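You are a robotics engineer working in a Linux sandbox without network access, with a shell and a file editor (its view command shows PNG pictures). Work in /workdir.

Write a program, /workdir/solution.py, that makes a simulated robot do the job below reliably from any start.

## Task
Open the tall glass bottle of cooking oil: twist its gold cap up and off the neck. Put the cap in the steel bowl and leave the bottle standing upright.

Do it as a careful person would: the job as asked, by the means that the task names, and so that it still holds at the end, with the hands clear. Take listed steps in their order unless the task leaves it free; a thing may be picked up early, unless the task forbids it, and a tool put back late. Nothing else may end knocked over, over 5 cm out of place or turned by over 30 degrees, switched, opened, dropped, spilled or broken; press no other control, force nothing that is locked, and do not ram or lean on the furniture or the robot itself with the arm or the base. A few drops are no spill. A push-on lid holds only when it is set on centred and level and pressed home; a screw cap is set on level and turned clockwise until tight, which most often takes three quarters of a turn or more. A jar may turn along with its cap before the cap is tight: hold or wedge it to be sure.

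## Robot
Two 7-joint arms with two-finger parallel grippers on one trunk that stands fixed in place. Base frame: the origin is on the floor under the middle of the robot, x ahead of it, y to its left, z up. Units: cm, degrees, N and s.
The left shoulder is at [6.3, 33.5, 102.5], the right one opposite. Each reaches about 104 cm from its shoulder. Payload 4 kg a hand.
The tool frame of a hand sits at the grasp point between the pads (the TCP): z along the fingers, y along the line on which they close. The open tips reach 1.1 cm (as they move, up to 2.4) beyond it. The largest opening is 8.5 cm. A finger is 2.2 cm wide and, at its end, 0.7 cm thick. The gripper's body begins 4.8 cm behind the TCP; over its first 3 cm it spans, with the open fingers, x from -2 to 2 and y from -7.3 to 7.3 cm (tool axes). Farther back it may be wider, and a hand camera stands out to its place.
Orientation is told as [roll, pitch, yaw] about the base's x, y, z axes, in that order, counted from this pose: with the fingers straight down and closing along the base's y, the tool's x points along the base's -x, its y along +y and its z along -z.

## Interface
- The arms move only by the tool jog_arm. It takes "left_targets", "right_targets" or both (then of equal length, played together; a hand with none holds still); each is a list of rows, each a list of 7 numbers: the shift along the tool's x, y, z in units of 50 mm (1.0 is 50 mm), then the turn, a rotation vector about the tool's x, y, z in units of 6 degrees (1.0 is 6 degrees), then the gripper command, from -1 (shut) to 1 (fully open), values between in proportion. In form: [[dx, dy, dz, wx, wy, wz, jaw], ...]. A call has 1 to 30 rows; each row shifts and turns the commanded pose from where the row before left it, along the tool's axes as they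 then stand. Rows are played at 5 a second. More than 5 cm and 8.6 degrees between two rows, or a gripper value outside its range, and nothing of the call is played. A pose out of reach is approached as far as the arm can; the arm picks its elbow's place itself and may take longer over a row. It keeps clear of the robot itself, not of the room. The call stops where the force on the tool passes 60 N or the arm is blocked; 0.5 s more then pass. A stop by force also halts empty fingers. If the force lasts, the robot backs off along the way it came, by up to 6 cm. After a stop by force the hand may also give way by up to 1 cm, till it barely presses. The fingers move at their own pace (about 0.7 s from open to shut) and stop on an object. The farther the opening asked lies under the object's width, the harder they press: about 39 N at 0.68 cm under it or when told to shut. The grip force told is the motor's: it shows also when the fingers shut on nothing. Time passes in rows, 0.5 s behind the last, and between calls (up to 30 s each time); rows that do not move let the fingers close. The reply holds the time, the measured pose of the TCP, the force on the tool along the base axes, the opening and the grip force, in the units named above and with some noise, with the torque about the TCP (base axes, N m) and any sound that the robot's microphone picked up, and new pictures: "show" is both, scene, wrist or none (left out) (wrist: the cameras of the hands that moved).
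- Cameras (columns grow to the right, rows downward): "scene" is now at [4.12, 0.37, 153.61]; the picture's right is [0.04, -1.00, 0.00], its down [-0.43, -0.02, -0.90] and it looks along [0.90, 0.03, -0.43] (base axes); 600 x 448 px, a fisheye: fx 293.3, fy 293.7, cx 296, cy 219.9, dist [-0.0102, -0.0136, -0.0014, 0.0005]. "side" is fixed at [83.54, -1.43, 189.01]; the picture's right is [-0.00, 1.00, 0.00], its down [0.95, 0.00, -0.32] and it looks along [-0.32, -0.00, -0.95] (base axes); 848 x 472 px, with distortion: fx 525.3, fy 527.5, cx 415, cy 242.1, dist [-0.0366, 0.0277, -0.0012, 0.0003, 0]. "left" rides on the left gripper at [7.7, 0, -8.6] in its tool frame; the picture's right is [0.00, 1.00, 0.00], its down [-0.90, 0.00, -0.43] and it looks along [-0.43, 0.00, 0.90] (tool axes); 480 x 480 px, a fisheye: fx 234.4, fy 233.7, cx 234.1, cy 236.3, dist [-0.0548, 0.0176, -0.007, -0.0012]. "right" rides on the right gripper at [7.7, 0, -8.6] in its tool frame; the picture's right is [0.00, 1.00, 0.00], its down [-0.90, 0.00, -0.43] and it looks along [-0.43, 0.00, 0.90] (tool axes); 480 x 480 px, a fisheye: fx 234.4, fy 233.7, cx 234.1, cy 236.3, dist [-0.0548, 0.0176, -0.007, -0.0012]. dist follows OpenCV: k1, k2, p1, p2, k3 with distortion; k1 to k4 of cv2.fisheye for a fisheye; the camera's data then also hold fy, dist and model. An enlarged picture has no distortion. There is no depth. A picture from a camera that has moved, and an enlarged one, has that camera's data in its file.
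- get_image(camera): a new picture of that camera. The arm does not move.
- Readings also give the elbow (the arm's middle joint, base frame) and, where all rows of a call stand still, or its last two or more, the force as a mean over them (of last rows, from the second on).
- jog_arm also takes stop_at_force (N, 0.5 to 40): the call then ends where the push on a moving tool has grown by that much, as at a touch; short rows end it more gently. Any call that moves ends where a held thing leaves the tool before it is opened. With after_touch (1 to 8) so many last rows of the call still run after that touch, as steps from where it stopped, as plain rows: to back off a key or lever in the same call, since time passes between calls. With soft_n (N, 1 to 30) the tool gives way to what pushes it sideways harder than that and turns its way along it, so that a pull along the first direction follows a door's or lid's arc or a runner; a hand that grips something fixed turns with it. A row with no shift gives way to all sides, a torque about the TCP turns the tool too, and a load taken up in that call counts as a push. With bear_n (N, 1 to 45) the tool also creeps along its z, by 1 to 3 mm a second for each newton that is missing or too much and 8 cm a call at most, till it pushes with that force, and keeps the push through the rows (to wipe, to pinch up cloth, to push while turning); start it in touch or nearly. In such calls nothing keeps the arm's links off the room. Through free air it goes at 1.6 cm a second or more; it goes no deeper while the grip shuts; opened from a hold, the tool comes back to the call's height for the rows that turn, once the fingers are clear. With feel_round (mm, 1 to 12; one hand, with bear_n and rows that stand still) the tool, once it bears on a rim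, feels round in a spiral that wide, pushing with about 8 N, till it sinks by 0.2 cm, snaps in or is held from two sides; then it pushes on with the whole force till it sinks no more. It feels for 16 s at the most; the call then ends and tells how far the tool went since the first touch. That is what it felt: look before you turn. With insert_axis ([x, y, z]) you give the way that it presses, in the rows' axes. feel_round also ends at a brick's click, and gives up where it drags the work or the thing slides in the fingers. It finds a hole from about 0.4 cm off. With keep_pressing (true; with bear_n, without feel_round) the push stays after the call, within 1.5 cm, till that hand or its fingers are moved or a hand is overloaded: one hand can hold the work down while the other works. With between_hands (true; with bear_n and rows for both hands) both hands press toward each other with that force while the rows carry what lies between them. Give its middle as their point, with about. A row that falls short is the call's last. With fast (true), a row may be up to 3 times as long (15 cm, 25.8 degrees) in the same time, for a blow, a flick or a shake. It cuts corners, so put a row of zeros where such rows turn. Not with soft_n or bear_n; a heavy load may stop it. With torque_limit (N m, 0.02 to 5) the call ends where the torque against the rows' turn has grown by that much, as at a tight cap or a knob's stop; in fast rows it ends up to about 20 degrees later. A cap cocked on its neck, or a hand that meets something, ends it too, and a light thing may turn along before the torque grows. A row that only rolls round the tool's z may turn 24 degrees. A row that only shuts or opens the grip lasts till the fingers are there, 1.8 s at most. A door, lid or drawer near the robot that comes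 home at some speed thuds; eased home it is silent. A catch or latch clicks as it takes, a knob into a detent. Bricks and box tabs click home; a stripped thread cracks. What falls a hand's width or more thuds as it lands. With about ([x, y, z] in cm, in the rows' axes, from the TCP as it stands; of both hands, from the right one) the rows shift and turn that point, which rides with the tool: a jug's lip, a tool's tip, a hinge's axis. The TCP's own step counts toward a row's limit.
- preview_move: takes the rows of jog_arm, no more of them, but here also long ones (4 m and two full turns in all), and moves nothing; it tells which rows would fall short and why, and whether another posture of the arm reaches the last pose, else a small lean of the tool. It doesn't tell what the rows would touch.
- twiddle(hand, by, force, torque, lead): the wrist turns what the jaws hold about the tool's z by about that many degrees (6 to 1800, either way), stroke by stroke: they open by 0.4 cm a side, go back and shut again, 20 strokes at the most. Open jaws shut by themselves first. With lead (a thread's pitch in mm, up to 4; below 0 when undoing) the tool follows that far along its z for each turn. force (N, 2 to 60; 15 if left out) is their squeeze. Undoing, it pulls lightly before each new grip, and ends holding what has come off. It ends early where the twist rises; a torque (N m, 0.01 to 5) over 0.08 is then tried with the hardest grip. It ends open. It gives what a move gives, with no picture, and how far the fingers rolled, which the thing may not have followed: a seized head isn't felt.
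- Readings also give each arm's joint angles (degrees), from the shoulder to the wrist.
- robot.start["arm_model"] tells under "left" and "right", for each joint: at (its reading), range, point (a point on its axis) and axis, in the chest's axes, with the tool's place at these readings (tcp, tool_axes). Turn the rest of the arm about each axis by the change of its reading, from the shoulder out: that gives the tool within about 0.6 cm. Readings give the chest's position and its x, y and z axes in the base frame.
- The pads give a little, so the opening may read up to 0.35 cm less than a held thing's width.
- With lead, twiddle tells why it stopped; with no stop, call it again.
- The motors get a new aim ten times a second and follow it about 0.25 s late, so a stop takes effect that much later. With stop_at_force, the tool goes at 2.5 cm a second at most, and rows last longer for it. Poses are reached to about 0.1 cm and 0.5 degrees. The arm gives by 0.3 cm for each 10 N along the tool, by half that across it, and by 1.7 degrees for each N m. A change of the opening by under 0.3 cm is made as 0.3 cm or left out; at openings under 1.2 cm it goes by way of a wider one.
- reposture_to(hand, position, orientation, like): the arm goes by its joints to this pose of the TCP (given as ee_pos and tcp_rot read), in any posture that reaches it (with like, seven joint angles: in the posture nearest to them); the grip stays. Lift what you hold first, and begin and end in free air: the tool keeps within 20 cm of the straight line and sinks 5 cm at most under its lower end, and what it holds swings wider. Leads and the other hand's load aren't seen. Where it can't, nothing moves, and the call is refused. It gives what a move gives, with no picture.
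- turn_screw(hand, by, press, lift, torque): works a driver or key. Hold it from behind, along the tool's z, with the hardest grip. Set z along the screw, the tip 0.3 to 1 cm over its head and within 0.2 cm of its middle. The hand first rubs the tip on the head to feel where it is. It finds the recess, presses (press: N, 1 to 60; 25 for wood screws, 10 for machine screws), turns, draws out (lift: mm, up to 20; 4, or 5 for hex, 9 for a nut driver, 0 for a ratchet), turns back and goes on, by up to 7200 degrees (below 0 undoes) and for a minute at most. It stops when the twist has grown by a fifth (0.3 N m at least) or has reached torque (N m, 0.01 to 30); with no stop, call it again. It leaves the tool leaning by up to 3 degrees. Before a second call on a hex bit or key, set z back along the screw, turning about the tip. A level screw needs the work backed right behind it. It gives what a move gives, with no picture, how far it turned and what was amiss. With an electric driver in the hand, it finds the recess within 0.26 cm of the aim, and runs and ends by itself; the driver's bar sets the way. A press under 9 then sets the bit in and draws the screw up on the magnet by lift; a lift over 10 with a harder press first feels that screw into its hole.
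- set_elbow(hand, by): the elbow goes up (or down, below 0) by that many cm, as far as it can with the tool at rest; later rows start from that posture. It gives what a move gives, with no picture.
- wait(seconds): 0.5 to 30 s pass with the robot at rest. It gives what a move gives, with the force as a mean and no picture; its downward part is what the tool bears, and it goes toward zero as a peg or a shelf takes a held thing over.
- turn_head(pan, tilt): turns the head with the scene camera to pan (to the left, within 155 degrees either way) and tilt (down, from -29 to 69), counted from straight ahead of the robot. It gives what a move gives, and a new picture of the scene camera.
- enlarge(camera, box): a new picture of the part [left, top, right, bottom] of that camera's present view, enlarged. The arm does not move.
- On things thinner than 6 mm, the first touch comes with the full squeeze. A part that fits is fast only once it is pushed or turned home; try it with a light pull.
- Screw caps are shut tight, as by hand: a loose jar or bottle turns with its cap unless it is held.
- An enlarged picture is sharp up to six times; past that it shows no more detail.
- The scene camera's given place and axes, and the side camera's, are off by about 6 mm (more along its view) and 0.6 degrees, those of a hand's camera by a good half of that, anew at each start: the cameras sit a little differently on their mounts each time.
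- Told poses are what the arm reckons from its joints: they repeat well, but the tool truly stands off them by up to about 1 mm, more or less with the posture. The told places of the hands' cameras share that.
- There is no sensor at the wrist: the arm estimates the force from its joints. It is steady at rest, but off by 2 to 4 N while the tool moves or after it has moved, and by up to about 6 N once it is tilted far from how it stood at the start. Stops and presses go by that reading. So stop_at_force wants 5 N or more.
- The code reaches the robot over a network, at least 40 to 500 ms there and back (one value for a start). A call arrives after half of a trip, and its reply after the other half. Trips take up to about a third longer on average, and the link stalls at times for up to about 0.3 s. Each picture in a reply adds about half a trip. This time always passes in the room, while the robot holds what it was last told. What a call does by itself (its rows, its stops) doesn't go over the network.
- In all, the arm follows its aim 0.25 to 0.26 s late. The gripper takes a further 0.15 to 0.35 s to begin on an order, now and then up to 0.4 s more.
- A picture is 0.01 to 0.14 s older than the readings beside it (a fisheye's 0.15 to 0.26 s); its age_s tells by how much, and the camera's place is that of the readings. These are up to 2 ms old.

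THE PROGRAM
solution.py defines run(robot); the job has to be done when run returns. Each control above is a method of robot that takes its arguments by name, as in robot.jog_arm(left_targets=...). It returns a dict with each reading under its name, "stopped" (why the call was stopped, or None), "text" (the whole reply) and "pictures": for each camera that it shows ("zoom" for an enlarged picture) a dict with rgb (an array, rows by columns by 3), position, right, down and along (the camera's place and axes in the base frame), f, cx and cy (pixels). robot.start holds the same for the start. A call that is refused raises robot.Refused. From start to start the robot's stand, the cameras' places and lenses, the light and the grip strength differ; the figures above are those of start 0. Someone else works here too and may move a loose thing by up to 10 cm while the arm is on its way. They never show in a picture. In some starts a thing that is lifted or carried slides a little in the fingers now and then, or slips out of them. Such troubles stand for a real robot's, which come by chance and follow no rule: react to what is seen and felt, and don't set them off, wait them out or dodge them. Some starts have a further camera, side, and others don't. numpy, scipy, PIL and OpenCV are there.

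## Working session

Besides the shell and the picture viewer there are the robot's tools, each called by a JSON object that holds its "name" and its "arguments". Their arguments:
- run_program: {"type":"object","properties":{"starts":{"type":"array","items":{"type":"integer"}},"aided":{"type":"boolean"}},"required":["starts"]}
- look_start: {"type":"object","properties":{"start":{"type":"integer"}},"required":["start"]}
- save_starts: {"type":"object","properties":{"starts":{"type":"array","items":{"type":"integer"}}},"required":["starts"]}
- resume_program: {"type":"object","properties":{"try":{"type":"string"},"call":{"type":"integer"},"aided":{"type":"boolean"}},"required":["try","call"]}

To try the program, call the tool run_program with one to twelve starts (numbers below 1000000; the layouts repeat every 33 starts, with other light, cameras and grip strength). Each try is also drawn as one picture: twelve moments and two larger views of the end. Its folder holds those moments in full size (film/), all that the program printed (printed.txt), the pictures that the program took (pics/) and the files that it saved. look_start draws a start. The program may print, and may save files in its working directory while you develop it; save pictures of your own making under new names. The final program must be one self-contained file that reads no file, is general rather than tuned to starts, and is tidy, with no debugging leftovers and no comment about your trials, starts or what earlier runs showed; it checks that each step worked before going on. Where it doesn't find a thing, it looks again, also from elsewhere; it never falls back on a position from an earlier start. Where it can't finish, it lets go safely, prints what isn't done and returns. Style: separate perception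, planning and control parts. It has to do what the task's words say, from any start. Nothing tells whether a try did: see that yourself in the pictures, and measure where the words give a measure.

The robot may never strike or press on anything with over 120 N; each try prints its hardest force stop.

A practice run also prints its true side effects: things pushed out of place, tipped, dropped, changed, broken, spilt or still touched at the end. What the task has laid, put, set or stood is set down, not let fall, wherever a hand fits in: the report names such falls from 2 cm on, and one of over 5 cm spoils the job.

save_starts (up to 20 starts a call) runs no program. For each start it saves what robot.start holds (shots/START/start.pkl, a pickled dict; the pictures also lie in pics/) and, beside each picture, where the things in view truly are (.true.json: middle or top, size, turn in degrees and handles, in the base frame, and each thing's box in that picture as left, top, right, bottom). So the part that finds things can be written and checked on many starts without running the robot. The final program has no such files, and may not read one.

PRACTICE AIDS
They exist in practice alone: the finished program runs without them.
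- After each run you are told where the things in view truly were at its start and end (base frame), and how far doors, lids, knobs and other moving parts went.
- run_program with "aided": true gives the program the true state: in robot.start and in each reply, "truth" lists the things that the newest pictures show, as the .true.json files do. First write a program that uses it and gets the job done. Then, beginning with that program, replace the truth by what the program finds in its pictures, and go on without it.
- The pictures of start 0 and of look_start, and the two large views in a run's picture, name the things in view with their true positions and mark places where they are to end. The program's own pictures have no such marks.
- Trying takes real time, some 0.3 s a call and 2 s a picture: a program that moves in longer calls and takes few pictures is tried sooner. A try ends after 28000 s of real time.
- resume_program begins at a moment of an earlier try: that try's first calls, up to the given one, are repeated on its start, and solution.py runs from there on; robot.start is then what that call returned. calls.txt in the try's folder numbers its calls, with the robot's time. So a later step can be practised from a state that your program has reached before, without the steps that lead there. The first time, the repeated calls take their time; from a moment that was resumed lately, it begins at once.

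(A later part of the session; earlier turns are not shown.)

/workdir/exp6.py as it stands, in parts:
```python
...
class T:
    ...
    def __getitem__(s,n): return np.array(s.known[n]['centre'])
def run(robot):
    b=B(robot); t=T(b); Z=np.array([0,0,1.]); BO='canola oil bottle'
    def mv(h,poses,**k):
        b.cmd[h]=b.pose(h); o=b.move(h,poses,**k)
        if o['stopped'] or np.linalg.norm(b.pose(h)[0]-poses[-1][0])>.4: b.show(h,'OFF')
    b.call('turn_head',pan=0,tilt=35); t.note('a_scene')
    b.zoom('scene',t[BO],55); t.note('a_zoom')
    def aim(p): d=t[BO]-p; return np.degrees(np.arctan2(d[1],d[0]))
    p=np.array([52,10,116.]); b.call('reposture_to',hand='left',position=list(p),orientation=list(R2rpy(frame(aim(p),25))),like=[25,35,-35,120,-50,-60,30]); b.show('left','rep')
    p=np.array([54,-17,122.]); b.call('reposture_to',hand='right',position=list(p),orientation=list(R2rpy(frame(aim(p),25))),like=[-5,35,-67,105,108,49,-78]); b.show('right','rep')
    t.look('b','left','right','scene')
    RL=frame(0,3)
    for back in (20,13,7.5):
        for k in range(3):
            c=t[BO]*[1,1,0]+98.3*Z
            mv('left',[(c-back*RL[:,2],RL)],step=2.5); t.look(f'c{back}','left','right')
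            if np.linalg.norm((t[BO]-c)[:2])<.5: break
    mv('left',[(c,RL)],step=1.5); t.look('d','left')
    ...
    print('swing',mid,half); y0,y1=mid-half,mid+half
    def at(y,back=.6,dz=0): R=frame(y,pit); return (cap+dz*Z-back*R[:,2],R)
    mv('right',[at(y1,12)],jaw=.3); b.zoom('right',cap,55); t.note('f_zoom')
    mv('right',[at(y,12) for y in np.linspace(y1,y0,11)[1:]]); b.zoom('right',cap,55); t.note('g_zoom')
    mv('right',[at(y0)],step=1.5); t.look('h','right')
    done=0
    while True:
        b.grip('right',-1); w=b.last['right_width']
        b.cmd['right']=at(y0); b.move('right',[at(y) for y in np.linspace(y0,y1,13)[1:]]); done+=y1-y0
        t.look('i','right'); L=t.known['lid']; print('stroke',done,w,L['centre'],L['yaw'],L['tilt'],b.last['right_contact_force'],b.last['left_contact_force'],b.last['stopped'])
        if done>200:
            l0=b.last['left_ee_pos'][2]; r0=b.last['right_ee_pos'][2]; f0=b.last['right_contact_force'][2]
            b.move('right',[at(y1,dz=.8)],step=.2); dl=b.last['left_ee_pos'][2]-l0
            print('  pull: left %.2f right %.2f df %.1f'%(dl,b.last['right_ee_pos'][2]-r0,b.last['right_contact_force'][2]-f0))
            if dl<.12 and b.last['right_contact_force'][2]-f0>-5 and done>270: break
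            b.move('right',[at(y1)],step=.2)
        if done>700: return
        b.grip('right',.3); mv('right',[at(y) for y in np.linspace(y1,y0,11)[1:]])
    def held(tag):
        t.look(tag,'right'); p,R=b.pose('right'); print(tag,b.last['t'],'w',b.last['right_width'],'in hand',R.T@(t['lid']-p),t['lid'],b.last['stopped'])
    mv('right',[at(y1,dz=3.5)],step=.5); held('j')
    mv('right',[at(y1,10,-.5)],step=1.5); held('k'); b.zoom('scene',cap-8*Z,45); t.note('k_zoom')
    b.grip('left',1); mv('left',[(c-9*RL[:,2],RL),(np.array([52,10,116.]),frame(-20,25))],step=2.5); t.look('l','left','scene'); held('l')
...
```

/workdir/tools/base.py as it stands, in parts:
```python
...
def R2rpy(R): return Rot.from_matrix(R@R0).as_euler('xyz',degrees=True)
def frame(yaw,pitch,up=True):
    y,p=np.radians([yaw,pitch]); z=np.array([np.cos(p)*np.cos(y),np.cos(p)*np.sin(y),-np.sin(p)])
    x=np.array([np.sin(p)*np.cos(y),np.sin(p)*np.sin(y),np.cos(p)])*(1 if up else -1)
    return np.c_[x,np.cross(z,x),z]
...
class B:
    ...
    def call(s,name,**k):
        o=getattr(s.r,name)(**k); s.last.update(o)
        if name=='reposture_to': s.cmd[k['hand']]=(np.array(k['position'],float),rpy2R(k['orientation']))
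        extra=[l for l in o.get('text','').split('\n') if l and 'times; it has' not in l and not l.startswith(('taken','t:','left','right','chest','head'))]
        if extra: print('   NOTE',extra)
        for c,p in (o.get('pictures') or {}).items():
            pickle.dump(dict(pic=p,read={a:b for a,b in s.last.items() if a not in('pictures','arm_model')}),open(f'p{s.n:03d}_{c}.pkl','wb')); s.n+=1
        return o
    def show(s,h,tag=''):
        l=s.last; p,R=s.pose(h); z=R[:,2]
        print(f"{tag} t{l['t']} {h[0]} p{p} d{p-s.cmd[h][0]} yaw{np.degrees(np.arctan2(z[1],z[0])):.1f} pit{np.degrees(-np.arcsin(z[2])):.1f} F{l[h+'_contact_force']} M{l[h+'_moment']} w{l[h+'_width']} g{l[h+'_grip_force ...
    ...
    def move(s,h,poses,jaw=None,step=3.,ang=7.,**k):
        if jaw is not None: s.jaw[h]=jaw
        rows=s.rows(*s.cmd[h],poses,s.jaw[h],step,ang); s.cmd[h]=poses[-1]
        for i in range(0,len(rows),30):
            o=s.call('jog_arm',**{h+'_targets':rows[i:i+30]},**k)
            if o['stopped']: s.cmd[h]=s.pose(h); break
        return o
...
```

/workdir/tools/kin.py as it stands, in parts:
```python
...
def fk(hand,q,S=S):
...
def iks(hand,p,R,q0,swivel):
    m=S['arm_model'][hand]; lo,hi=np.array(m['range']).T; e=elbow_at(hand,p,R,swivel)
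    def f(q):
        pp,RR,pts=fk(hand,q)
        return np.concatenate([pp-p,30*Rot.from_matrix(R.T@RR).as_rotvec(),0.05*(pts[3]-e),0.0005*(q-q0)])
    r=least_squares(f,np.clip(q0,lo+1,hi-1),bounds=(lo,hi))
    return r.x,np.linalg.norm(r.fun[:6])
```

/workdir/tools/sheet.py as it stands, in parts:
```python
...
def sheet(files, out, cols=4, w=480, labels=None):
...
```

{"name": "run_program", "arguments": {"starts": [1,2,3,4,5,6], "aided": true}}

```text
start 1: the program ran to its end; ended at 145 s after 97 calls; force stops 0; side effects: none; picture: runs/008_start1/film.png
truly, at the start (base frame, cm): canola oil bottle middle [86.0, 0.0, 99.4], turned 180.0 degrees
truly, at the end (base frame, cm): canola oil bottle middle [86.3, 0.1, 99.4], turned 180.0 degrees; steel bowl middle [73.0, -14.0, 88.2], turned 180.0 degrees; lid middle [72.1, -14.4, 86.4], turned 97.0 degrees; washing machine program dial middle [60.6, 3.5, 77.6], turned to -0.0 degrees (shut 0.0, open 315.0); washing machine soap drawer middle [69.7, 21.5, 77.0], slid to 0.0 (shut 0.0, open 20.0)
truly, parts that move: washing machine program dial turns from 0 (shut) to 315 (open) degrees: -0 at the start, -0 to -0 on the way, -0 at the end; washing machine soap drawer slides from 0 (shut) to 200 (open) mm: 0 at the start, 0 to 0 on the way, 0 at the end; washing machine stop cock turns from 0 (shut) to 90 (open) degrees: 90 at the start, 90 to 90 on the way, 90 at the end
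 p[85.95 -0.04 98.28] d[-0.05 -0.04 -0.02] yaw-0.1 pit2.9 F[0.4, 2.6, 3.2] M[-0.01, 0.49, -0.67] w6.12 g33.1 q[-10, 74, -42, -56, 35] 
swing 22.798292370442912 35
OFF t39.5 r p[75.07 0.45 118.36] d[-0.30 -1.85 -0.01] yaw-2.4 pit25.0 F[0.3, 1.0, 1.2] M[0.17, 0.37, -0.24] w5.52 g0.0 q[120, 70, 94, -58, -176] 
OFF t40.6 r p[75.14 0.45 118.28] d[-10.33 0.34 4.73] yaw-2.3 pit25.0 F[-0.5, 0.5, 0.7] M[0.22, 0.19, -0.19] w5.52 g0.0 q[121, 70, 92, -60, -176] 
stroke 70.0 0.0 [86.0, 0.0, 113.1] -180.0 0 [1.6, 2.2, 2.3] [-1.5, 1.3, 3.3] None
OFF t50.7 r p[85.33 -0.28 113.85] d[-0.14 -0.39 0.30] yaw1.3 pit24.8 F[-2.4, -1.8, 1.3] M[0.24, 0.21, -0.07] w5.88 g2.0 q[106, 57, 93, -48, -175] 
   NOTE ['stopped in row 10 (right hand): the held thing left the tool; the commanded pose is now the measured one']
stroke 140.0 5.6 [86.9, 0.8, 113.2] -180.0 3 [-0.1, -1.1, 2.4] [-1.9, 4.9, 2.6] None
stroke 210.0 3.24 [86.4, 0.4, 113.3] -114.0 1 [3.8, 0.8, 5.1] [-2.3, -0.7, 1.9] None
  pull: left 0.00 right 0.00 df -6.0
stroke 280.0 3.24 [86.2, 0.5, 113.3] -49.0 1 [5.3, 1.1, 4.5] [-4.0, 2.3, 1.2] None
  pull: left 0.01 right 0.01 df -6.4
stroke 350.0 3.2 [86.0, 0.5, 113.4] 15.0 1 [4.4, 2.0, 5.2] [-6.0, 1.3, 2.3] None
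  pull: left 0.01 right 0.01 df -6.9
stroke 420.0 3.24 [85.9, 0.5, 113.5] 80.0 1 [5.3, 0.2, 3.7] [-3.3, 2.6, 2.8] None
  pull: left 0.02 right 0.01 df -6.3
stroke 490.0 3.2 [85.9, 0.3, 113.5] 145.0 1 [4.0, 3.0, 5.0] [-3.6, 1.4, 1.9] None
  pull: left 0.00 right 0.61 df -4.9
j 123.6 w 3.2 in hand [0.24 -0.07 0.68] [86.10 0.20 117.00] None
k 125.7 w 3.2 in hand [0.28 -0.01 0.73] [81.60 -7.00 117.00] None
l 131.4 w 3.2 in hand [0.31 -0.05 0.77] [81.60 -6.90 117.00] None
m20 134.0 w 3.2 in hand [0.24 -0.07 0.70] [73.50 -13.70 104.60] None
m12 135.8 w 3.2 in hand [0.24 0.01 0.67] [73.40 -14.00 96.40] None
n 137.7 w 3.2 in hand [0.23 -0.02 0.73] [73.40 -13.80 88.60] None
   NOTE ["stopped in row 10 (right hand): the force on the tool changed by as much as was asked; the commanded pose now lies on the row's line, as far along as the tool got"]
touch t140.4 r p[73.00 -14.01 87.93] d[0.00 0.00 0.00] yaw19.7 pit72.0 F[0.1, 0.2, 2.2] M[-0.02, 0.09, 0.22] w3.2 g33.2 q[108, 67, 78, -96, -138] stopped in row 10 (right hand): the force on the tool changed by as much as was asked; the commanded pose now lies on the row's line, as far along as the tool got
o 140.4 w 3.2 in hand [0.35 -0.03 0.67] [73.50 -13.80 87.40] None
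p 143.9 w 5.08 in hand [-4.19 0.10 9.82] [72.10 -14.40 86.40] None

start 2: the program ran to its end; ended at 146 s after 83 calls; force stops 0; side effects: none; picture: runs/008_start2/film.png
truly, at the start (base frame, cm): canola oil bottle middle [81.0, 0.0, 99.4], turned 180.0 degrees
truly, at the end (base frame, cm): canola oil bottle middle [81.1, 0.0, 99.4], turned 180.0 degrees; steel bowl middle [68.0, -14.0, 88.2], turned 180.0 degrees; lid middle [66.6, -14.3, 86.4], turned 44.0 degrees; washing machine program dial middle [55.6, 3.5, 77.6], turned to -0.0 degrees (shut 0.0, open 315.0); washing machine soap drawer middle [64.7, 21.5, 77.0], slid to 0.0 (shut 0.0, open 20.0)
truly, parts that move: washing machine program dial turns from 0 (shut) to 315 (open) degrees: -0 at the start, -0 to -0 on the way, -0 at the end; washing machine soap drawer slides from 0 (shut) to 200 (open) mm: 0 at the start, 0 to 0 on the way, 0 at the end; washing machine stop cock turns from 0 (shut) to 90 (open) degrees: 90 at the start, 90 to 90 on the way, 90 at the end
F[-0.4, 1.1, 1.6] M[0.23, 0.21, 0.03] w8.51 g0.0 q[-12, 124, -74, -13, 66] 
rep t23.8 r p[53.96 -16.99 122.03] d[-0.04 0.01 0.03] yaw32.1 pit25.0 F[-1.8, 0.6, 1.2] M[-0.04, -0.2, -0.19] w8.51 g0.0 q[8, 115, 114, -27, -102] 
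  TRUTH b_left 23.8 lid [81.0, 0.0, 113.1] 180.0 0
  TRUTH b_left 23.8 steel bowl [68.0, -14.0, 88.2] 180.0 0
shut t39.4 l p[80.96 -0.00 98.38] d[-0.04 -0.00 0.08] yaw-0.4 pit2.9 F[-1.6, 1.4, 0.6] M[0.3, 0.2, 0.18] w6.11 g44.4 q[1, 84, -44, -57, 25] 
swing 24.154350597374787 35
OFF t48.0 r p[70.16 0.24 118.42] d[-0.16 -1.81 0.05] yaw-1.2 pit25.0 F[-0.9, 0.3, 1.1] M[-0.33, -0.06, 0.08] w5.52 g0.0 q[102, 80, 116, -40, -175] 
OFF t50.2 r p[70.43 0.22 118.21] d[-10.04 0.12 4.66] yaw-1.4 pit25.1 F[-1.5, 0.3, 1.3] M[-0.18, -0.07, 0.05] w5.52 g0.0 q[103, 80, 113, -42, -174] 
stroke 70.0 0.0 [81.0, 0.0, 113.2] 180.0 0 [-0.3, 0.7, 1.3] [-1.4, 0.9, 1.2] None
OFF t62.7 r p[80.46 -0.27 113.76] d[-0.01 -0.37 0.21] yaw3.0 pit24.7 F[-4.5, -4.1, 3.5] M[0.05, -0.01, 0.04] w5.84 g2.1 q[77, 70, 120, -26, -172] 
stroke 140.0 3.2 [81.0, 0.1, 113.2] -110.0 0 [-1.6, -1.3, 2.8] [-2.4, 3.6, 2.1] None
stroke 210.0 3.23 [81.0, 0.0, 113.3] -40.0 0 [0.0, 1.0, 3.0] [-1.7, 1.6, 1.5] None
  pull: left 0.14 right 0.14 df -10.9
stroke 280.0 3.2 [80.9, 0.0, 113.4] 30.0 0 [-2.3, 0.6, 0.5] [0.5, 0.7, 1.2] None
  pull: left 0.21 right 0.23 df -10.1
stroke 350.0 3.17 [80.9, 0.0, 113.5] 101.0 0 [-0.6, -1.0, 1.1] [-0.2, 1.5, 2.3] None
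  pull: left 0.00 right 0.73 df -1.0
j 115.3 w 3.17 in hand [0.26 -0.07 0.45] [81.00 0.00 117.00] None
k 117.9 w 3.17 in hand [0.20 0.03 0.52] [76.60 -7.30 117.10] None
l 125.4 w 3.17 in hand [0.21 -0.03 0.51] [76.60 -7.30 117.10] None
m20 129.6 w 3.17 in hand [0.13 -0.14 0.52] [68.40 -13.80 104.60] None
m12 132.0 w 3.17 in hand [0.17 -0.05 0.59] [68.20 -13.80 96.50] None
n 134.6 w 3.17 in hand [0.16 -0.03 0.57] [68.30 -13.90 88.70] None
   NOTE ["stopped in row 9 (right hand): the force on the tool changed by as much as was asked; the commanded pose now lies on the row's line, as far along as the tool got"]
touch t138.0 r p[68.00 -14.03 87.98] d[0.00 0.00 0.00] yaw19.5 pit71.9 F[-1.3, 0.3, 2.6] M[-0.07, -0.23, 0.15] w3.17 g45.0 q[36, 80, 142, -48, -150] stopped in row 9 (right hand): the force on the tool changed by as much as was asked; the commanded pose now lies on the row's line, as far along as the tool got
o 138.0 w 3.17 in hand [0.16 -0.02 0.56] [68.30 -13.90 87.50] None
p 142.5 w 5.15 in hand [-4.56 -0.19 9.61] [66.60 -14.30 86.40] None

start 3: the program ran to its end; ended at 123 s after 83 calls; force stops 0; side effects: none; picture: runs/008_start3/film.png
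truly, at the start (base frame, cm): canola oil bottle middle [81.0, -5.0, 99.4], turned 180.0 degrees
truly, at the end (base frame, cm): canola oil bottle middle [81.1, -5.0, 99.4], turned 180.0 degrees; steel bowl middle [68.0, -19.0, 88.2], turned 180.0 degrees; lid middle [67.1, -19.4, 86.4], turned 49.0 degrees; washing machine program dial middle [55.6, -1.5, 77.6], turned to -0.0 degrees (shut 0.0, open 315.0); washing machine soap drawer middle [64.7, 16.5, 77.0], slid to 0.0 (shut 0.0, open 20.0)
truly, parts that move: washing machine program dial turns from 0 (shut) to 315 (open) degrees: -0 at the start, -0 to -0 on the way, -0 at the end; washing machine soap drawer slides from 0 (shut) to 200 (open) mm: 0 at the start, 0 to 0 on the way, 0 at the end; washing machine stop cock turns from 0 (shut) to 90 (open) degrees: 90 at the start, 90 to 90 on the way, 90 at the end
RUTH a_scene 1.2 canola oil bottle [81.0, -5.0, 99.4] 180.0 0
rep t8.9 l p[52.00 10.01 116.03] d[0.00 0.01 0.03] yaw-27.4 pit25.1 F[-2.8, 0.9, 1.7] M[-0.06, 0.01, 0.05] w8.51 g0.1 q[20, 125, -15, -4, 17] 
rep t23.1 r p[54.05 -17.02 122.00] d[0.05 -0.02 0.00] yaw23.8 pit25.1 F[1.3, -0.3, -1.0] M[0.04, 0.03, 0.31] w8.51 g0.1 q[-10, 116, 123, -17, -119] 
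  TRUTH b_left 23.1 lid [81.0, -5.0, 113.1] 180.0 0
  TRUTH b_left 23.1 steel bowl [68.0, -19.0, 88.2] 180.0 0
shut t34.3 l p[80.96 -5.03 98.38] d[-0.04 -0.03 0.08] yaw0.1 pit3.2 F[-5.7, 1.6, -0.5] M[-0.18, 0.03, -0.03] w6.1 g36.3 q[12, 76, -56, -50, 27] 
swing 20.883158544531202 35
OFF t41.3 r p[70.11 -4.37 118.36] d[-0.34 -2.02 -0.01] yaw-3.1 pit25.2 F[-0.1, 0.6, -0.3] M[-0.04, -0.05, 0.02] w5.51 g0.0 q[93, 85, 126, -31, -176] 
OFF t42.6 r p[70.12 -4.41 118.33] d[-10.35 0.46 4.78] yaw-2.9 pit25.2 F[-0.1, 0.6, -0.4] M[-0.04, -0.06, 0.01] w5.51 g0.1 q[93, 85, 126, -31, -176] 
stroke 70.0 0.0 [81.0, -5.0, 113.2] -180.0 0 [1.5, -3.5, 1.4] [-6.0, 2.2, -0.7] None
stroke 140.0 3.18 [81.1, -4.9, 113.3] -109.0 1 [1.7, -2.5, 2.9] [-5.7, 3.2, 3.4] None
stroke 210.0 3.26 [81.0, -5.1, 113.3] -40.0 0 [-0.6, -1.1, 1.8] [-3.9, 1.5, 0.0] None
  pull: left 0.01 right -0.01 df -7.5
stroke 280.0 3.26 [80.9, -5.0, 113.4] 31.0 0 [-1.6, -0.8, 3.9] [-3.6, 3.0, 0.1] None
  pull: left 0.19 right 0.22 df -12.2
stroke 350.0 3.15 [80.9, -5.1, 113.5] 101.0 0 [0.5, -0.9, 3.7] [-3.7, 0.5, 2.1] None
  pull: left -0.01 right 0.69 df -3.0
j 100.0 w 3.18 in hand [0.03 -0.03 0.55] [81.00 -5.00 116.80] None
k 102.0 w 3.18 in hand [0.00 0.09 0.50] [76.20 -12.10 116.80] None
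l 108.4 w 3.18 in hand [0.02 0.04 0.51] [76.20 -12.10 116.80] None
m20 111.3 w 3.18 in hand [-0.03 0.01 0.64] [68.30 -18.90 104.60] None
m12 113.2 w 3.18 in hand [0.08 -0.01 0.59] [68.20 -18.90 96.40] None
n 115.3 w 3.18 in hand [0.03 0.05 0.55] [68.30 -19.00 88.60] None
   NOTE ["stopped in row 9 (right hand): the force on the tool changed by as much as was asked; the commanded pose now lies on the row's line, as far along as the tool got"]
touch t117.9 r p[68.03 -19.02 87.97] d[0.00 0.00 0.00] yaw20.4 pit71.9 F[0.0, -0.6, 2.4] M[0.18, 0.23, 0.09] w3.18 g35.7 q[34, 82, 142, -46, -144] stopped in row 9 (right hand): the force on the tool changed by as much as was asked; the commanded pose now lies on the row's line, as far along as the tool got
o 117.9 w 3.18 in hand [0.07 0.07 0.62] [68.30 -19.00 87.40] None
p 121.4 w 5.07 in hand [-4.25 0.15 9.82] [67.10 -19.40 86.40] None

start 4: the program ran to its end; ended at 136 s after 90 calls; force stops 0; side effects: none; picture: runs/008_start4/film.png
truly, at the start (base frame, cm): canola oil bottle middle [86.0, 0.0, 99.4], turned 180.0 degrees
truly, at the end (base frame, cm): canola oil bottle middle [86.0, 0.0, 99.4], turned 180.0 degrees; steel bowl middle [73.0, -14.0, 88.2], turned 180.0 degrees; lid middle [72.2, -14.4, 86.4], turned 99.0 degrees; washing machine start button middle [61.4, -22.5, 76.0], slid to -0.0 (shut 0.0, open 0.2); washing machine program dial middle [60.6, 3.5, 77.6], turned to -0.0 degrees (shut 0.0, open 315.0); washing machine soap drawer middle [69.7, 21.5, 77.0], slid to 0.0 (shut 0.0, open 20.0)
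truly, parts that move: washing machine program dial turns from 0 (shut) to 315 (open) degrees: -0 at the start, -0 to -0 on the way, -0 at the end; washing machine soap drawer slides from 0 (shut) to 200 (open) mm: 0 at the start, 0 to 0 on the way, 0 at the end; washing machine stop cock turns from 0 (shut) to 90 (open) degrees: 90 at the start, 90 to 90 on the way, 90 at the end; washing machine start button slides from 0 (shut) to 2 (open) mm: -0 at the start, -0 to -0 on the way, -0 at the end
0.00 -0.02 0.01] yaw-16.4 pit24.9 F[1.3, -1.2, 0.7] M[0.23, -0.02, 0.06] w8.53 g0.1 q[-12, 123, -82, -18, 72] 
rep t22.6 r p[54.00 -16.99 121.98] d[0.00 0.01 -0.02] yaw28.1 pit24.7 F[-1.8, 2.8, -0.2] M[-0.36, -0.12, -0.38] w8.53 g0.0 q[-4, 116, 114, -23, -106] 
  TRUTH b_left 22.6 lid [86.0, 0.0, 113.1] 180.0 0
  TRUTH b_left 22.6 steel bowl [73.0, -14.0, 88.2] 180.0 0
shut t33.5 l p[86.01 -0.03 98.25] d[0.01 -0.03 -0.05] yaw-0.2 pit3.1 F[0.4, 0.2, 0.7] M[-0.04, 0.03, -0.28] w6.12 g42.8 q[-4, 74, -43, -54, 32] 
swing 22.798292370442912 35
OFF t40.6 r p[75.16 0.33 118.37] d[-0.21 -1.97 -0.00] yaw-1.7 pit24.9 F[-0.3, 1.8, 1.3] M[-0.23, 0.3, -0.22] w5.51 g0.0 q[110, 71, 103, -50, -176] 
OFF t41.7 r p[75.36 0.33 118.26] d[-10.11 0.22 4.71] yaw-1.6 pit24.9 F[-0.4, 2.1, 1.7] M[-0.33, 0.31, -0.27] w5.51 g0.0 q[113, 71, 99, -53, -175] 
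stroke 70.0 0.0 [86.0, 0.0, 113.1] -180.0 0 [-1.3, 4.2, -0.5] [-0.7, 0.6, 2.0] None
stroke 140.0 3.2 [86.0, 0.0, 113.2] -113.0 0 [0.4, 1.8, 1.1] [-0.9, -0.4, 0.9] None
stroke 210.0 3.23 [85.9, 0.0, 113.3] -51.0 0 [0.2, 2.4, 2.2] [-1.1, -0.5, 1.4] None
  pull: left 0.01 right 0.02 df -8.9
stroke 280.0 3.2 [86.0, -0.1, 113.4] 15.0 0 [0.5, 4.0, 0.1] [0.1, -1.8, 0.6] None
  pull: left 0.00 right 0.01 df -6.4
stroke 350.0 3.23 [85.9, -0.2, 113.5] 82.0 0 [1.3, 3.6, 1.1] [0.7, -3.3, 1.7] None
  pull: left 0.00 right 0.01 df -7.2
stroke 420.0 3.2 [85.9, -0.1, 113.5] 147.0 0 [1.2, 3.0, 1.4] [-0.5, -1.0, 0.7] None
  pull: left 0.01 right 0.72 df -1.8
j 113.3 w 3.2 in hand [-0.00 0.11 0.51] [86.10 -0.10 116.80] None
k 115.5 w 3.2 in hand [0.06 0.10 0.44] [81.50 -7.40 116.80] None
l 121.6 w 3.2 in hand [0.06 0.07 0.51] [81.50 -7.30 116.80] None
m20 124.5 w 3.2 in hand [0.03 0.07 0.60] [73.40 -14.00 104.60] None
m12 126.3 w 3.2 in hand [0.08 0.07 0.49] [73.20 -13.90 96.40] None
n 128.3 w 3.2 in hand [0.03 0.07 0.48] [73.20 -14.00 88.80] None
   NOTE ["stopped in row 11 (right hand): the force on the tool changed by as much as was asked; the commanded pose now lies on the row's line, as far along as the tool got"]
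touch t131.3 r p[73.03 -14.02 87.90] d[0.00 0.00 0.00] yaw20.4 pit71.6 F[0.2, 1.2, 1.7] M[-0.31, 0.05, 0.04] w3.2 g43.0 q[88, 68, 95, -81, -136] stopped in row 11 (right hand): the force on the tool changed by as much as was asked; the commanded pose now lies on the row's line, as far along as the tool got
o 131.3 w 3.2 in hand [0.09 0.07 0.56] [73.30 -14.00 87.40] None
p 134.7 w 5.07 in hand [-4.10 0.06 9.83] [72.20 -14.40 86.40] None

start 5: the program ran to its end; ended at 119 s after 83 calls; force stops 0; side effects: none; picture: runs/008_start5/film.png
truly, at the start (base frame, cm): canola oil bottle middle [81.0, 0.0, 99.4], turned 180.0 degrees
truly, at the end (base frame, cm): canola oil bottle middle [81.0, 0.0, 99.4], turned 180.0 degrees; steel bowl middle [68.0, -14.0, 88.2], turned 180.0 degrees; lid middle [67.0, -14.2, 86.4], turned 46.0 degrees; washing machine program dial middle [55.6, 3.5, 77.6], turned to -0.0 degrees (shut 0.0, open 315.0); washing machine soap drawer middle [64.7, 21.5, 77.0], slid to 0.0 (shut 0.0, open 20.0)
truly, parts that move: washing machine program dial turns from 0 (shut) to 315 (open) degrees: -0 at the start, -0 to -0 on the way, -0 at the end; washing machine soap drawer slides from 0 (shut) to 200 (open) mm: 0 at the start, 0 to 0 on the way, 0 at the end; washing machine stop cock turns from 0 (shut) to 90 (open) degrees: 90 at the start, 90 to 90 on the way, 90 at the end
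] M[0.5, 0.39, 0.61] w8.52 g0.1 q[-10, 124, -78, -13, 70] 
rep t21.9 r p[53.99 -17.02 122.05] d[-0.01 -0.02 0.05] yaw32.2 pit25.0 F[0.6, 0.0, -1.7] M[0.13, -0.11, 0.19] w8.52 g0.1 q[9, 115, 114, -28, -102] 
  TRUTH b_left 21.9 lid [81.0, 0.0, 113.1] 180.0 0
  TRUTH b_left 21.9 steel bowl [68.0, -14.0, 88.2] 180.0 0
shut t32.4 l p[81.05 -0.03 98.34] d[0.05 -0.03 0.04] yaw-0.1 pit2.7 F[-1.9, -4.3, 3.7] M[0.28, 0.88, 0.78] w6.12 g35.0 q[1, 84, -45, -58, 25] 
swing 24.154350597374787 35
OFF t40.1 r p[70.08 0.23 118.22] d[-0.24 -1.82 -0.15] yaw-1.5 pit24.7 F[1.1, 0.1, -1.4] M[-0.15, -0.24, 0.16] w5.52 g0.2 q[102, 80, 115, -40, -175] 
OFF t41.3 r p[70.33 0.23 118.09] d[-10.14 0.13 4.54] yaw-1.4 pit24.7 F[0.9, -0.1, -0.9] M[-0.2, -0.18, 0.15] w5.52 g0.0 q[102, 80, 114, -40, -175] 
stroke 70.0 0.0 [81.0, 0.0, 113.2] 180.0 0 [0.4, 1.0, -1.4] [-1.6, -4.4, 4.0] None
OFF t52.0 r p[80.37 -0.16 113.84] d[-0.10 -0.26 0.29] yaw3.2 pit24.7 F[-2.7, -1.3, 0.8] M[-0.11, -0.42, 0.08] w5.83 g2.1 q[77, 70, 120, -26, -172] 
stroke 140.0 3.19 [80.9, 0.3, 113.3] -110.0 1 [1.9, -1.9, -1.2] [-4.8, 1.9, 3.2] None
stroke 210.0 3.24 [80.9, 0.0, 113.3] -40.0 0 [1.0, 1.7, 0.0] [-4.4, -4.4, 3.5] None
  pull: left 0.29 right 0.28 df -11.2
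stroke 280.0 3.19 [80.8, -0.1, 113.4] 30.0 0 [0.8, 0.5, -0.1] [-1.7, -2.3, 1.2] None
  pull: left 0.27 right 0.26 df -10.7
stroke 350.0 3.17 [80.8, -0.1, 113.5] 100.0 1 [0.2, 2.8, -0.2] [-1.5, -5.7, 4.2] None
  pull: left 0.00 right 0.69 df -3.0
j 96.4 w 3.17 in hand [0.16 -0.11 0.38] [80.80 -0.10 117.10] None
k 98.4 w 3.17 in hand [0.07 -0.12 0.41] [76.50 -7.40 116.90] None
l 104.4 w 3.17 in hand [0.15 -0.14 0.41] [76.50 -7.30 116.90] None
m20 107.2 w 3.17 in hand [-0.05 -0.05 0.40] [68.20 -14.00 104.70] None
m12 109.1 w 3.17 in hand [-0.03 -0.07 0.36] [68.00 -13.90 96.60] None
n 111.1 w 3.17 in hand [-0.04 -0.06 0.37] [68.00 -13.90 88.90] None
   NOTE ["stopped in row 11 (right hand): the force on the tool changed by as much as was asked; the commanded pose now lies on the row's line, as far along as the tool got"]
touch t114.0 r p[67.95 -13.98 87.86] d[0.00 0.00 0.00] yaw19.8 pit72.0 F[0.4, -0.8, -1.0] M[0.18, 0.06, 0.05] w3.17 g35.1 q[37, 80, 141, -48, -150] stopped in row 11 (right hand): the force on the tool changed by as much as was asked; the commanded pose now lies on the row's line, as far along as the tool got
o 114.0 w 3.17 in hand [-0.04 -0.06 0.37] [68.00 -13.90 87.50] None
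p 117.9 w 5.08 in hand [-4.23 -0.19 9.82] [67.00 -14.20 86.40] None

start 6: the program ran to its end; ended at 140 s after 83 calls; force stops 0; side effects: none; picture: runs/008_start6/film.png
truly, at the start (base frame, cm): canola oil bottle middle [81.0, -5.0, 99.4], turned 180.0 degrees
truly, at the end (base frame, cm): canola oil bottle middle [81.0, -4.9, 99.4], turned -180.0 degrees; steel bowl middle [68.0, -19.0, 88.2], turned 180.0 degrees; lid middle [67.2, -19.3, 86.4], turned 46.0 degrees; washing machine power button middle [56.4, -17.0, 76.0], slid to -0.0 (shut 0.0, open 0.2); washing machine start button middle [56.4, -27.5, 76.0], slid to -0.0 (shut 0.0, open 0.2); washing machine program dial middle [55.6, -1.5, 77.6], turned to -0.0 degrees (shut 0.0, open 315.0); washing machine soap drawer middle [64.7, 16.5, 77.0], slid to 0.0 (shut 0.0, open 20.0)
truly, parts that move: washing machine program dial turns from 0 (shut) to 315 (open) degrees: -0 at the start, -0 to -0 on the way, -0 at the end; washing machine soap drawer slides from 0 (shut) to 200 (open) mm: 0 at the start, 0 to 0 on the way, 0 at the end; washing machine stop cock turns from 0 (shut) to 90 (open) degrees: 90 at the start, 90 to 90 on the way, 90 at the end; washing machine power button slides from 0 (shut) to 2 (open) mm: -0 at the start, -0 to -0 on the way, -0 at the end; washing machine start button slides from 0 (shut) to 2 (open) mm: -0 at the start, -0 to -0 on the way, -0 at the end
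la oil bottle [81.0, -5.0, 99.4] 180.0 0
rep t9.6 l p[51.99 9.97 116.02] d[-0.01 -0.03 0.02] yaw-27.6 pit24.9 F[-3.1, 1.3, -2.7] M[-0.66, -0.15, 0.28] w8.51 g0.1 q[25, 125, -23, -5, 26] 
rep t24.3 r p[54.05 -16.98 122.00] d[0.05 0.02 0.00] yaw24.1 pit25.1 F[-0.8, 1.7, -1.9] M[-0.04, -0.15, -0.09] w8.51 g0.0 q[-7, 116, 124, -17, -120] 
  TRUTH b_left 24.3 lid [81.0, -5.0, 113.1] 180.0 0
  TRUTH b_left 24.3 steel bowl [68.0, -19.0, 88.2] 180.0 0
shut t38.9 l p[80.97 -5.03 98.35] d[-0.03 -0.03 0.05] yaw0.0 pit3.0 F[-3.1, 0.1, -2.2] M[-0.42, -0.39, 0.13] w6.12 g44.1 q[18, 77, -58, -47, 24] 
swing 20.883158544531202 35
OFF t46.5 r p[70.08 -4.63 118.36] d[-0.37 -2.28 -0.01] yaw-2.0 pit25.0 F[-1.1, 2.0, -2.1] M[-0.07, -0.25, -0.07] w5.53 g0.2 q[91, 86, 127, -28, -174] 
OFF t48.5 r p[70.15 -4.63 118.29] d[-10.32 0.24 4.74] yaw-2.0 pit24.9 F[-1.2, 1.8, -2.1] M[-0.08, -0.29, -0.03] w5.53 g0.0 q[91, 86, 127, -28, -175] 
stroke 70.0 0.0 [81.0, -4.9, 113.2] -180.0 0 [-1.2, 0.4, -1.1] [-4.0, -2.3, -0.9] None
stroke 140.0 3.19 [81.0, -4.9, 113.2] -110.0 0 [-2.1, 1.2, -0.9] [-2.2, -0.4, 0.2] None
stroke 210.0 3.25 [81.0, -5.0, 113.3] -40.0 0 [-0.9, 3.3, -0.4] [-3.8, -0.8, -0.4] None
  pull: left 0.01 right 0.00 df -11.9
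stroke 280.0 3.19 [81.0, -4.9, 113.4] 30.0 0 [-2.0, 1.3, -1.5] [-2.0, -0.2, -0.1] None
  pull: left 0.11 right 0.11 df -11.5
stroke 350.0 3.15 [81.0, -5.0, 113.5] 100.0 0 [-0.9, 3.1, -0.7] [-4.4, -0.9, -0.4] None
  pull: left 0.01 right 0.75 df -1.3
j 110.9 w 3.19 in hand [0.30 -0.20 0.58] [81.00 -4.90 117.00] None
k 113.4 w 3.19 in hand [0.03 -0.04 0.61] [76.10 -11.90 116.90] None
l 120.8 w 3.19 in hand [0.08 -0.00 0.62] [76.20 -11.90 116.90] None
m20 124.7 w 3.19 in hand [0.09 -0.04 0.54] [68.30 -18.80 104.50] None
m12 127.0 w 3.15 in hand [0.02 0.04 0.61] [68.30 -19.00 96.50] None
n 129.6 w 3.15 in hand [0.04 0.03 0.62] [68.20 -18.90 88.60] None
   NOTE ["stopped in row 10 (right hand): the force on the tool changed by as much as was asked; the commanded pose now lies on the row's line, as far along as the tool got"]
touch t132.8 r p[67.97 -18.95 87.96] d[0.00 0.00 0.00] yaw20.4 pit71.6 F[-0.6, 0.5, 0.2] M[-0.07, 0.02, 0.12] w3.15 g44.3 q[34, 83, 141, -46, -144] stopped in row 10 (right hand): the force on the tool changed by as much as was asked; the commanded pose now lies on the row's line, as far along as the tool got
o 132.8 w 3.15 in hand [0.04 0.03 0.60] [68.20 -18.90 87.40] None
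p 136.9 w 5.07 in hand [-4.09 0.12 9.87] [67.20 -19.30 86.40] None
```

```bash
cd /workdir && cat > tools/data.py <<'E'
import json,pickle,glob,os,numpy as np
def items(pattern,*tags):
    for d in sorted(glob.glob('/workdir/runs/'+pattern)):
        if not os.path.exists(d+'/log.json'): continue
        for n,tag,known in json.load(open(d+'/log.json')):
            if any(tag==t or (t.endswith('*') and tag.startswith(t[:-1])) for t in tags):
                x=pickle.load(open(glob.glob(d+f'/p{n:03d}_*.pkl')[0],'rb'))
                yield os.path.basename(d),tag,x['pic'],known,x['read']
E
python3 - <<'E'
import sys; sys.path.insert(0,'/workdir/tools')
from data import *; from sheet import sheet
L=list(items('008_start4','b_left','b_right','b_scene','c20_left','c13_left','c7.5_left','d_left','c7.5_right','f_zoom','g_zoom','k_zoom','l_left','l_right','m20_right','m12_right','p_zoom'))
sheet([x[2]['rgb'][...,::-1].copy() for x in L],'viz/a.png',4,400,[x[1] for x in L])
E
```

```text
(no output)
```

View /workdir/viz/a.png

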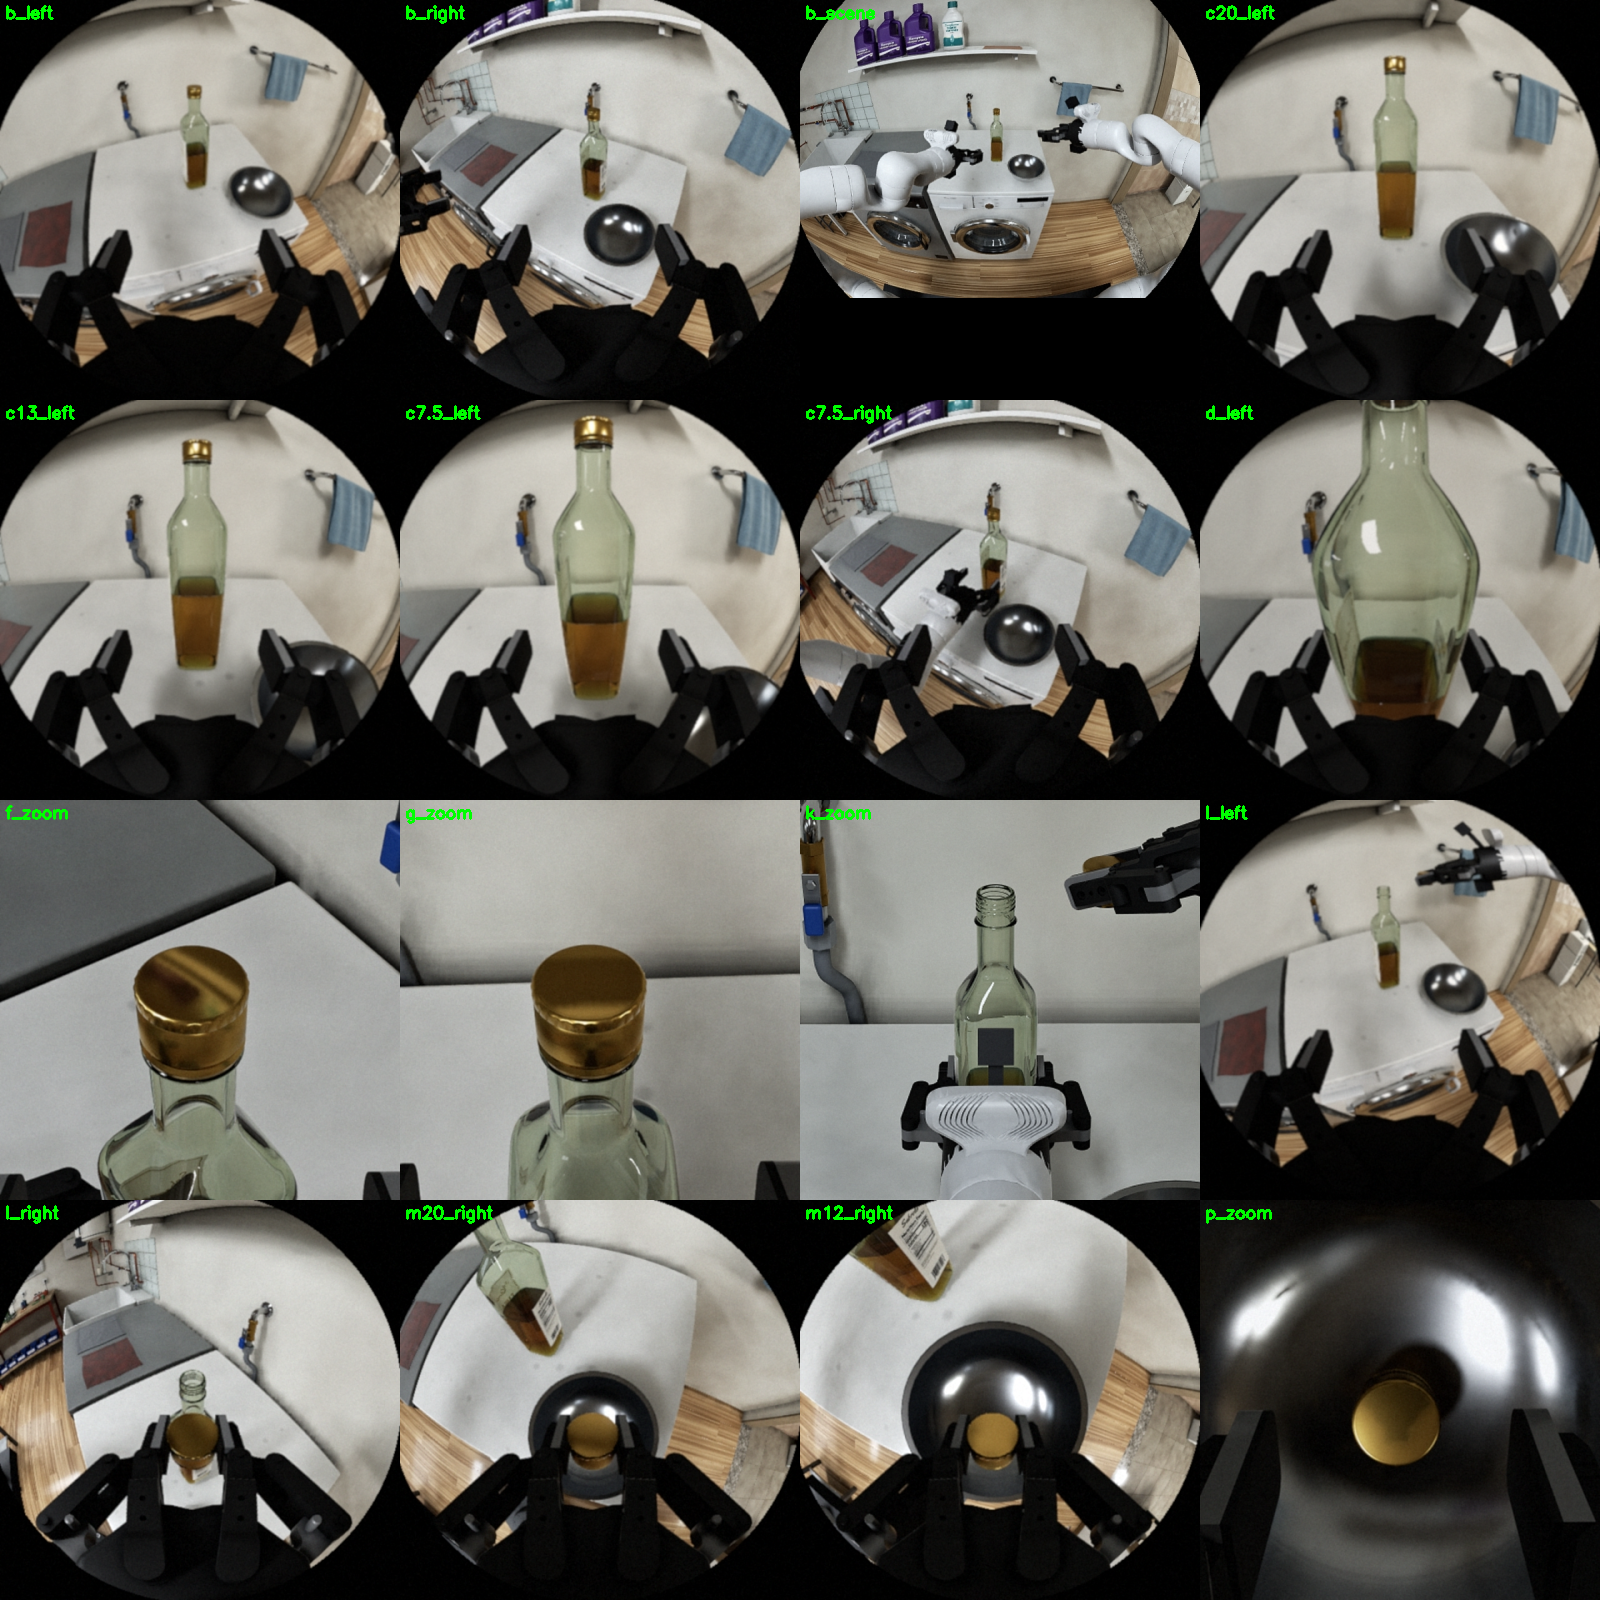

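```bash
cd /workdir && python3 - <<'E'
import sys; sys.path.insert(0,'/workdir/tools')
from kin import *
np.set_printoptions(precision=0,suppress=True,linewidth=150)
for sw in (0,20):
    q,e=iks('right',np.array([56,-16,128.]),frame(20,42),np.array([10,10,-10,90,20,50,-30.]),sw); print(q,e,fk('right',q)[2][3])
s=open('exp6.py').read()
s=s.replace("p=np.array([54,-17,122.]); b.call('reposture_to',hand='right',position=list(p),orientation=list(R2rpy(frame(aim(p),25))),like=[-5,35,-67,105,108,49,-78])","p=np.array([56,-16,128.]); b.call('reposture_to',hand='right',position=list(p),orientation=list(R2rpy(frame(20,42))),like=[10,5,-10,85,10,50,-10])")
s=s.replace("def run(robot):\n","def run(robot):\n    import sys; out=sys.stdout; sys.stdout=open('log.txt','w',buffering=1)\n    try: run2(robot)\n    finally: sys.stdout=out\ndef run2(robot):\n")
s=s.replace("if dl<.12 and b.last['right_contact_force'][2]-f0>-5 and done>270: break","if b.last['right_ee_pos'][2]-r0-dl>.45: break").replace("if done>200:","if done>270:")
s=s.replace("b.move('right',[at(y) for y in np.linspace(y0,y1,13)[1:]]); done","b.show('right','y0'); b.move('right',[at(y) for y in np.linspace(y0,y1,13)[1:]]); b.show('right','y1'); done")
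open('exp6.py','w').write(s)
E
cat tools/base.py exp6.py > solution.py
```

```text
[18. -2.  0. 84. -2. 50.  3.] 9.085008795070203e-05 [  5. -34. 145.]
[102. -13.  68.  86.  24.  52. -16.] 0.0002922206805469124 [  9. -41. 144.]
```

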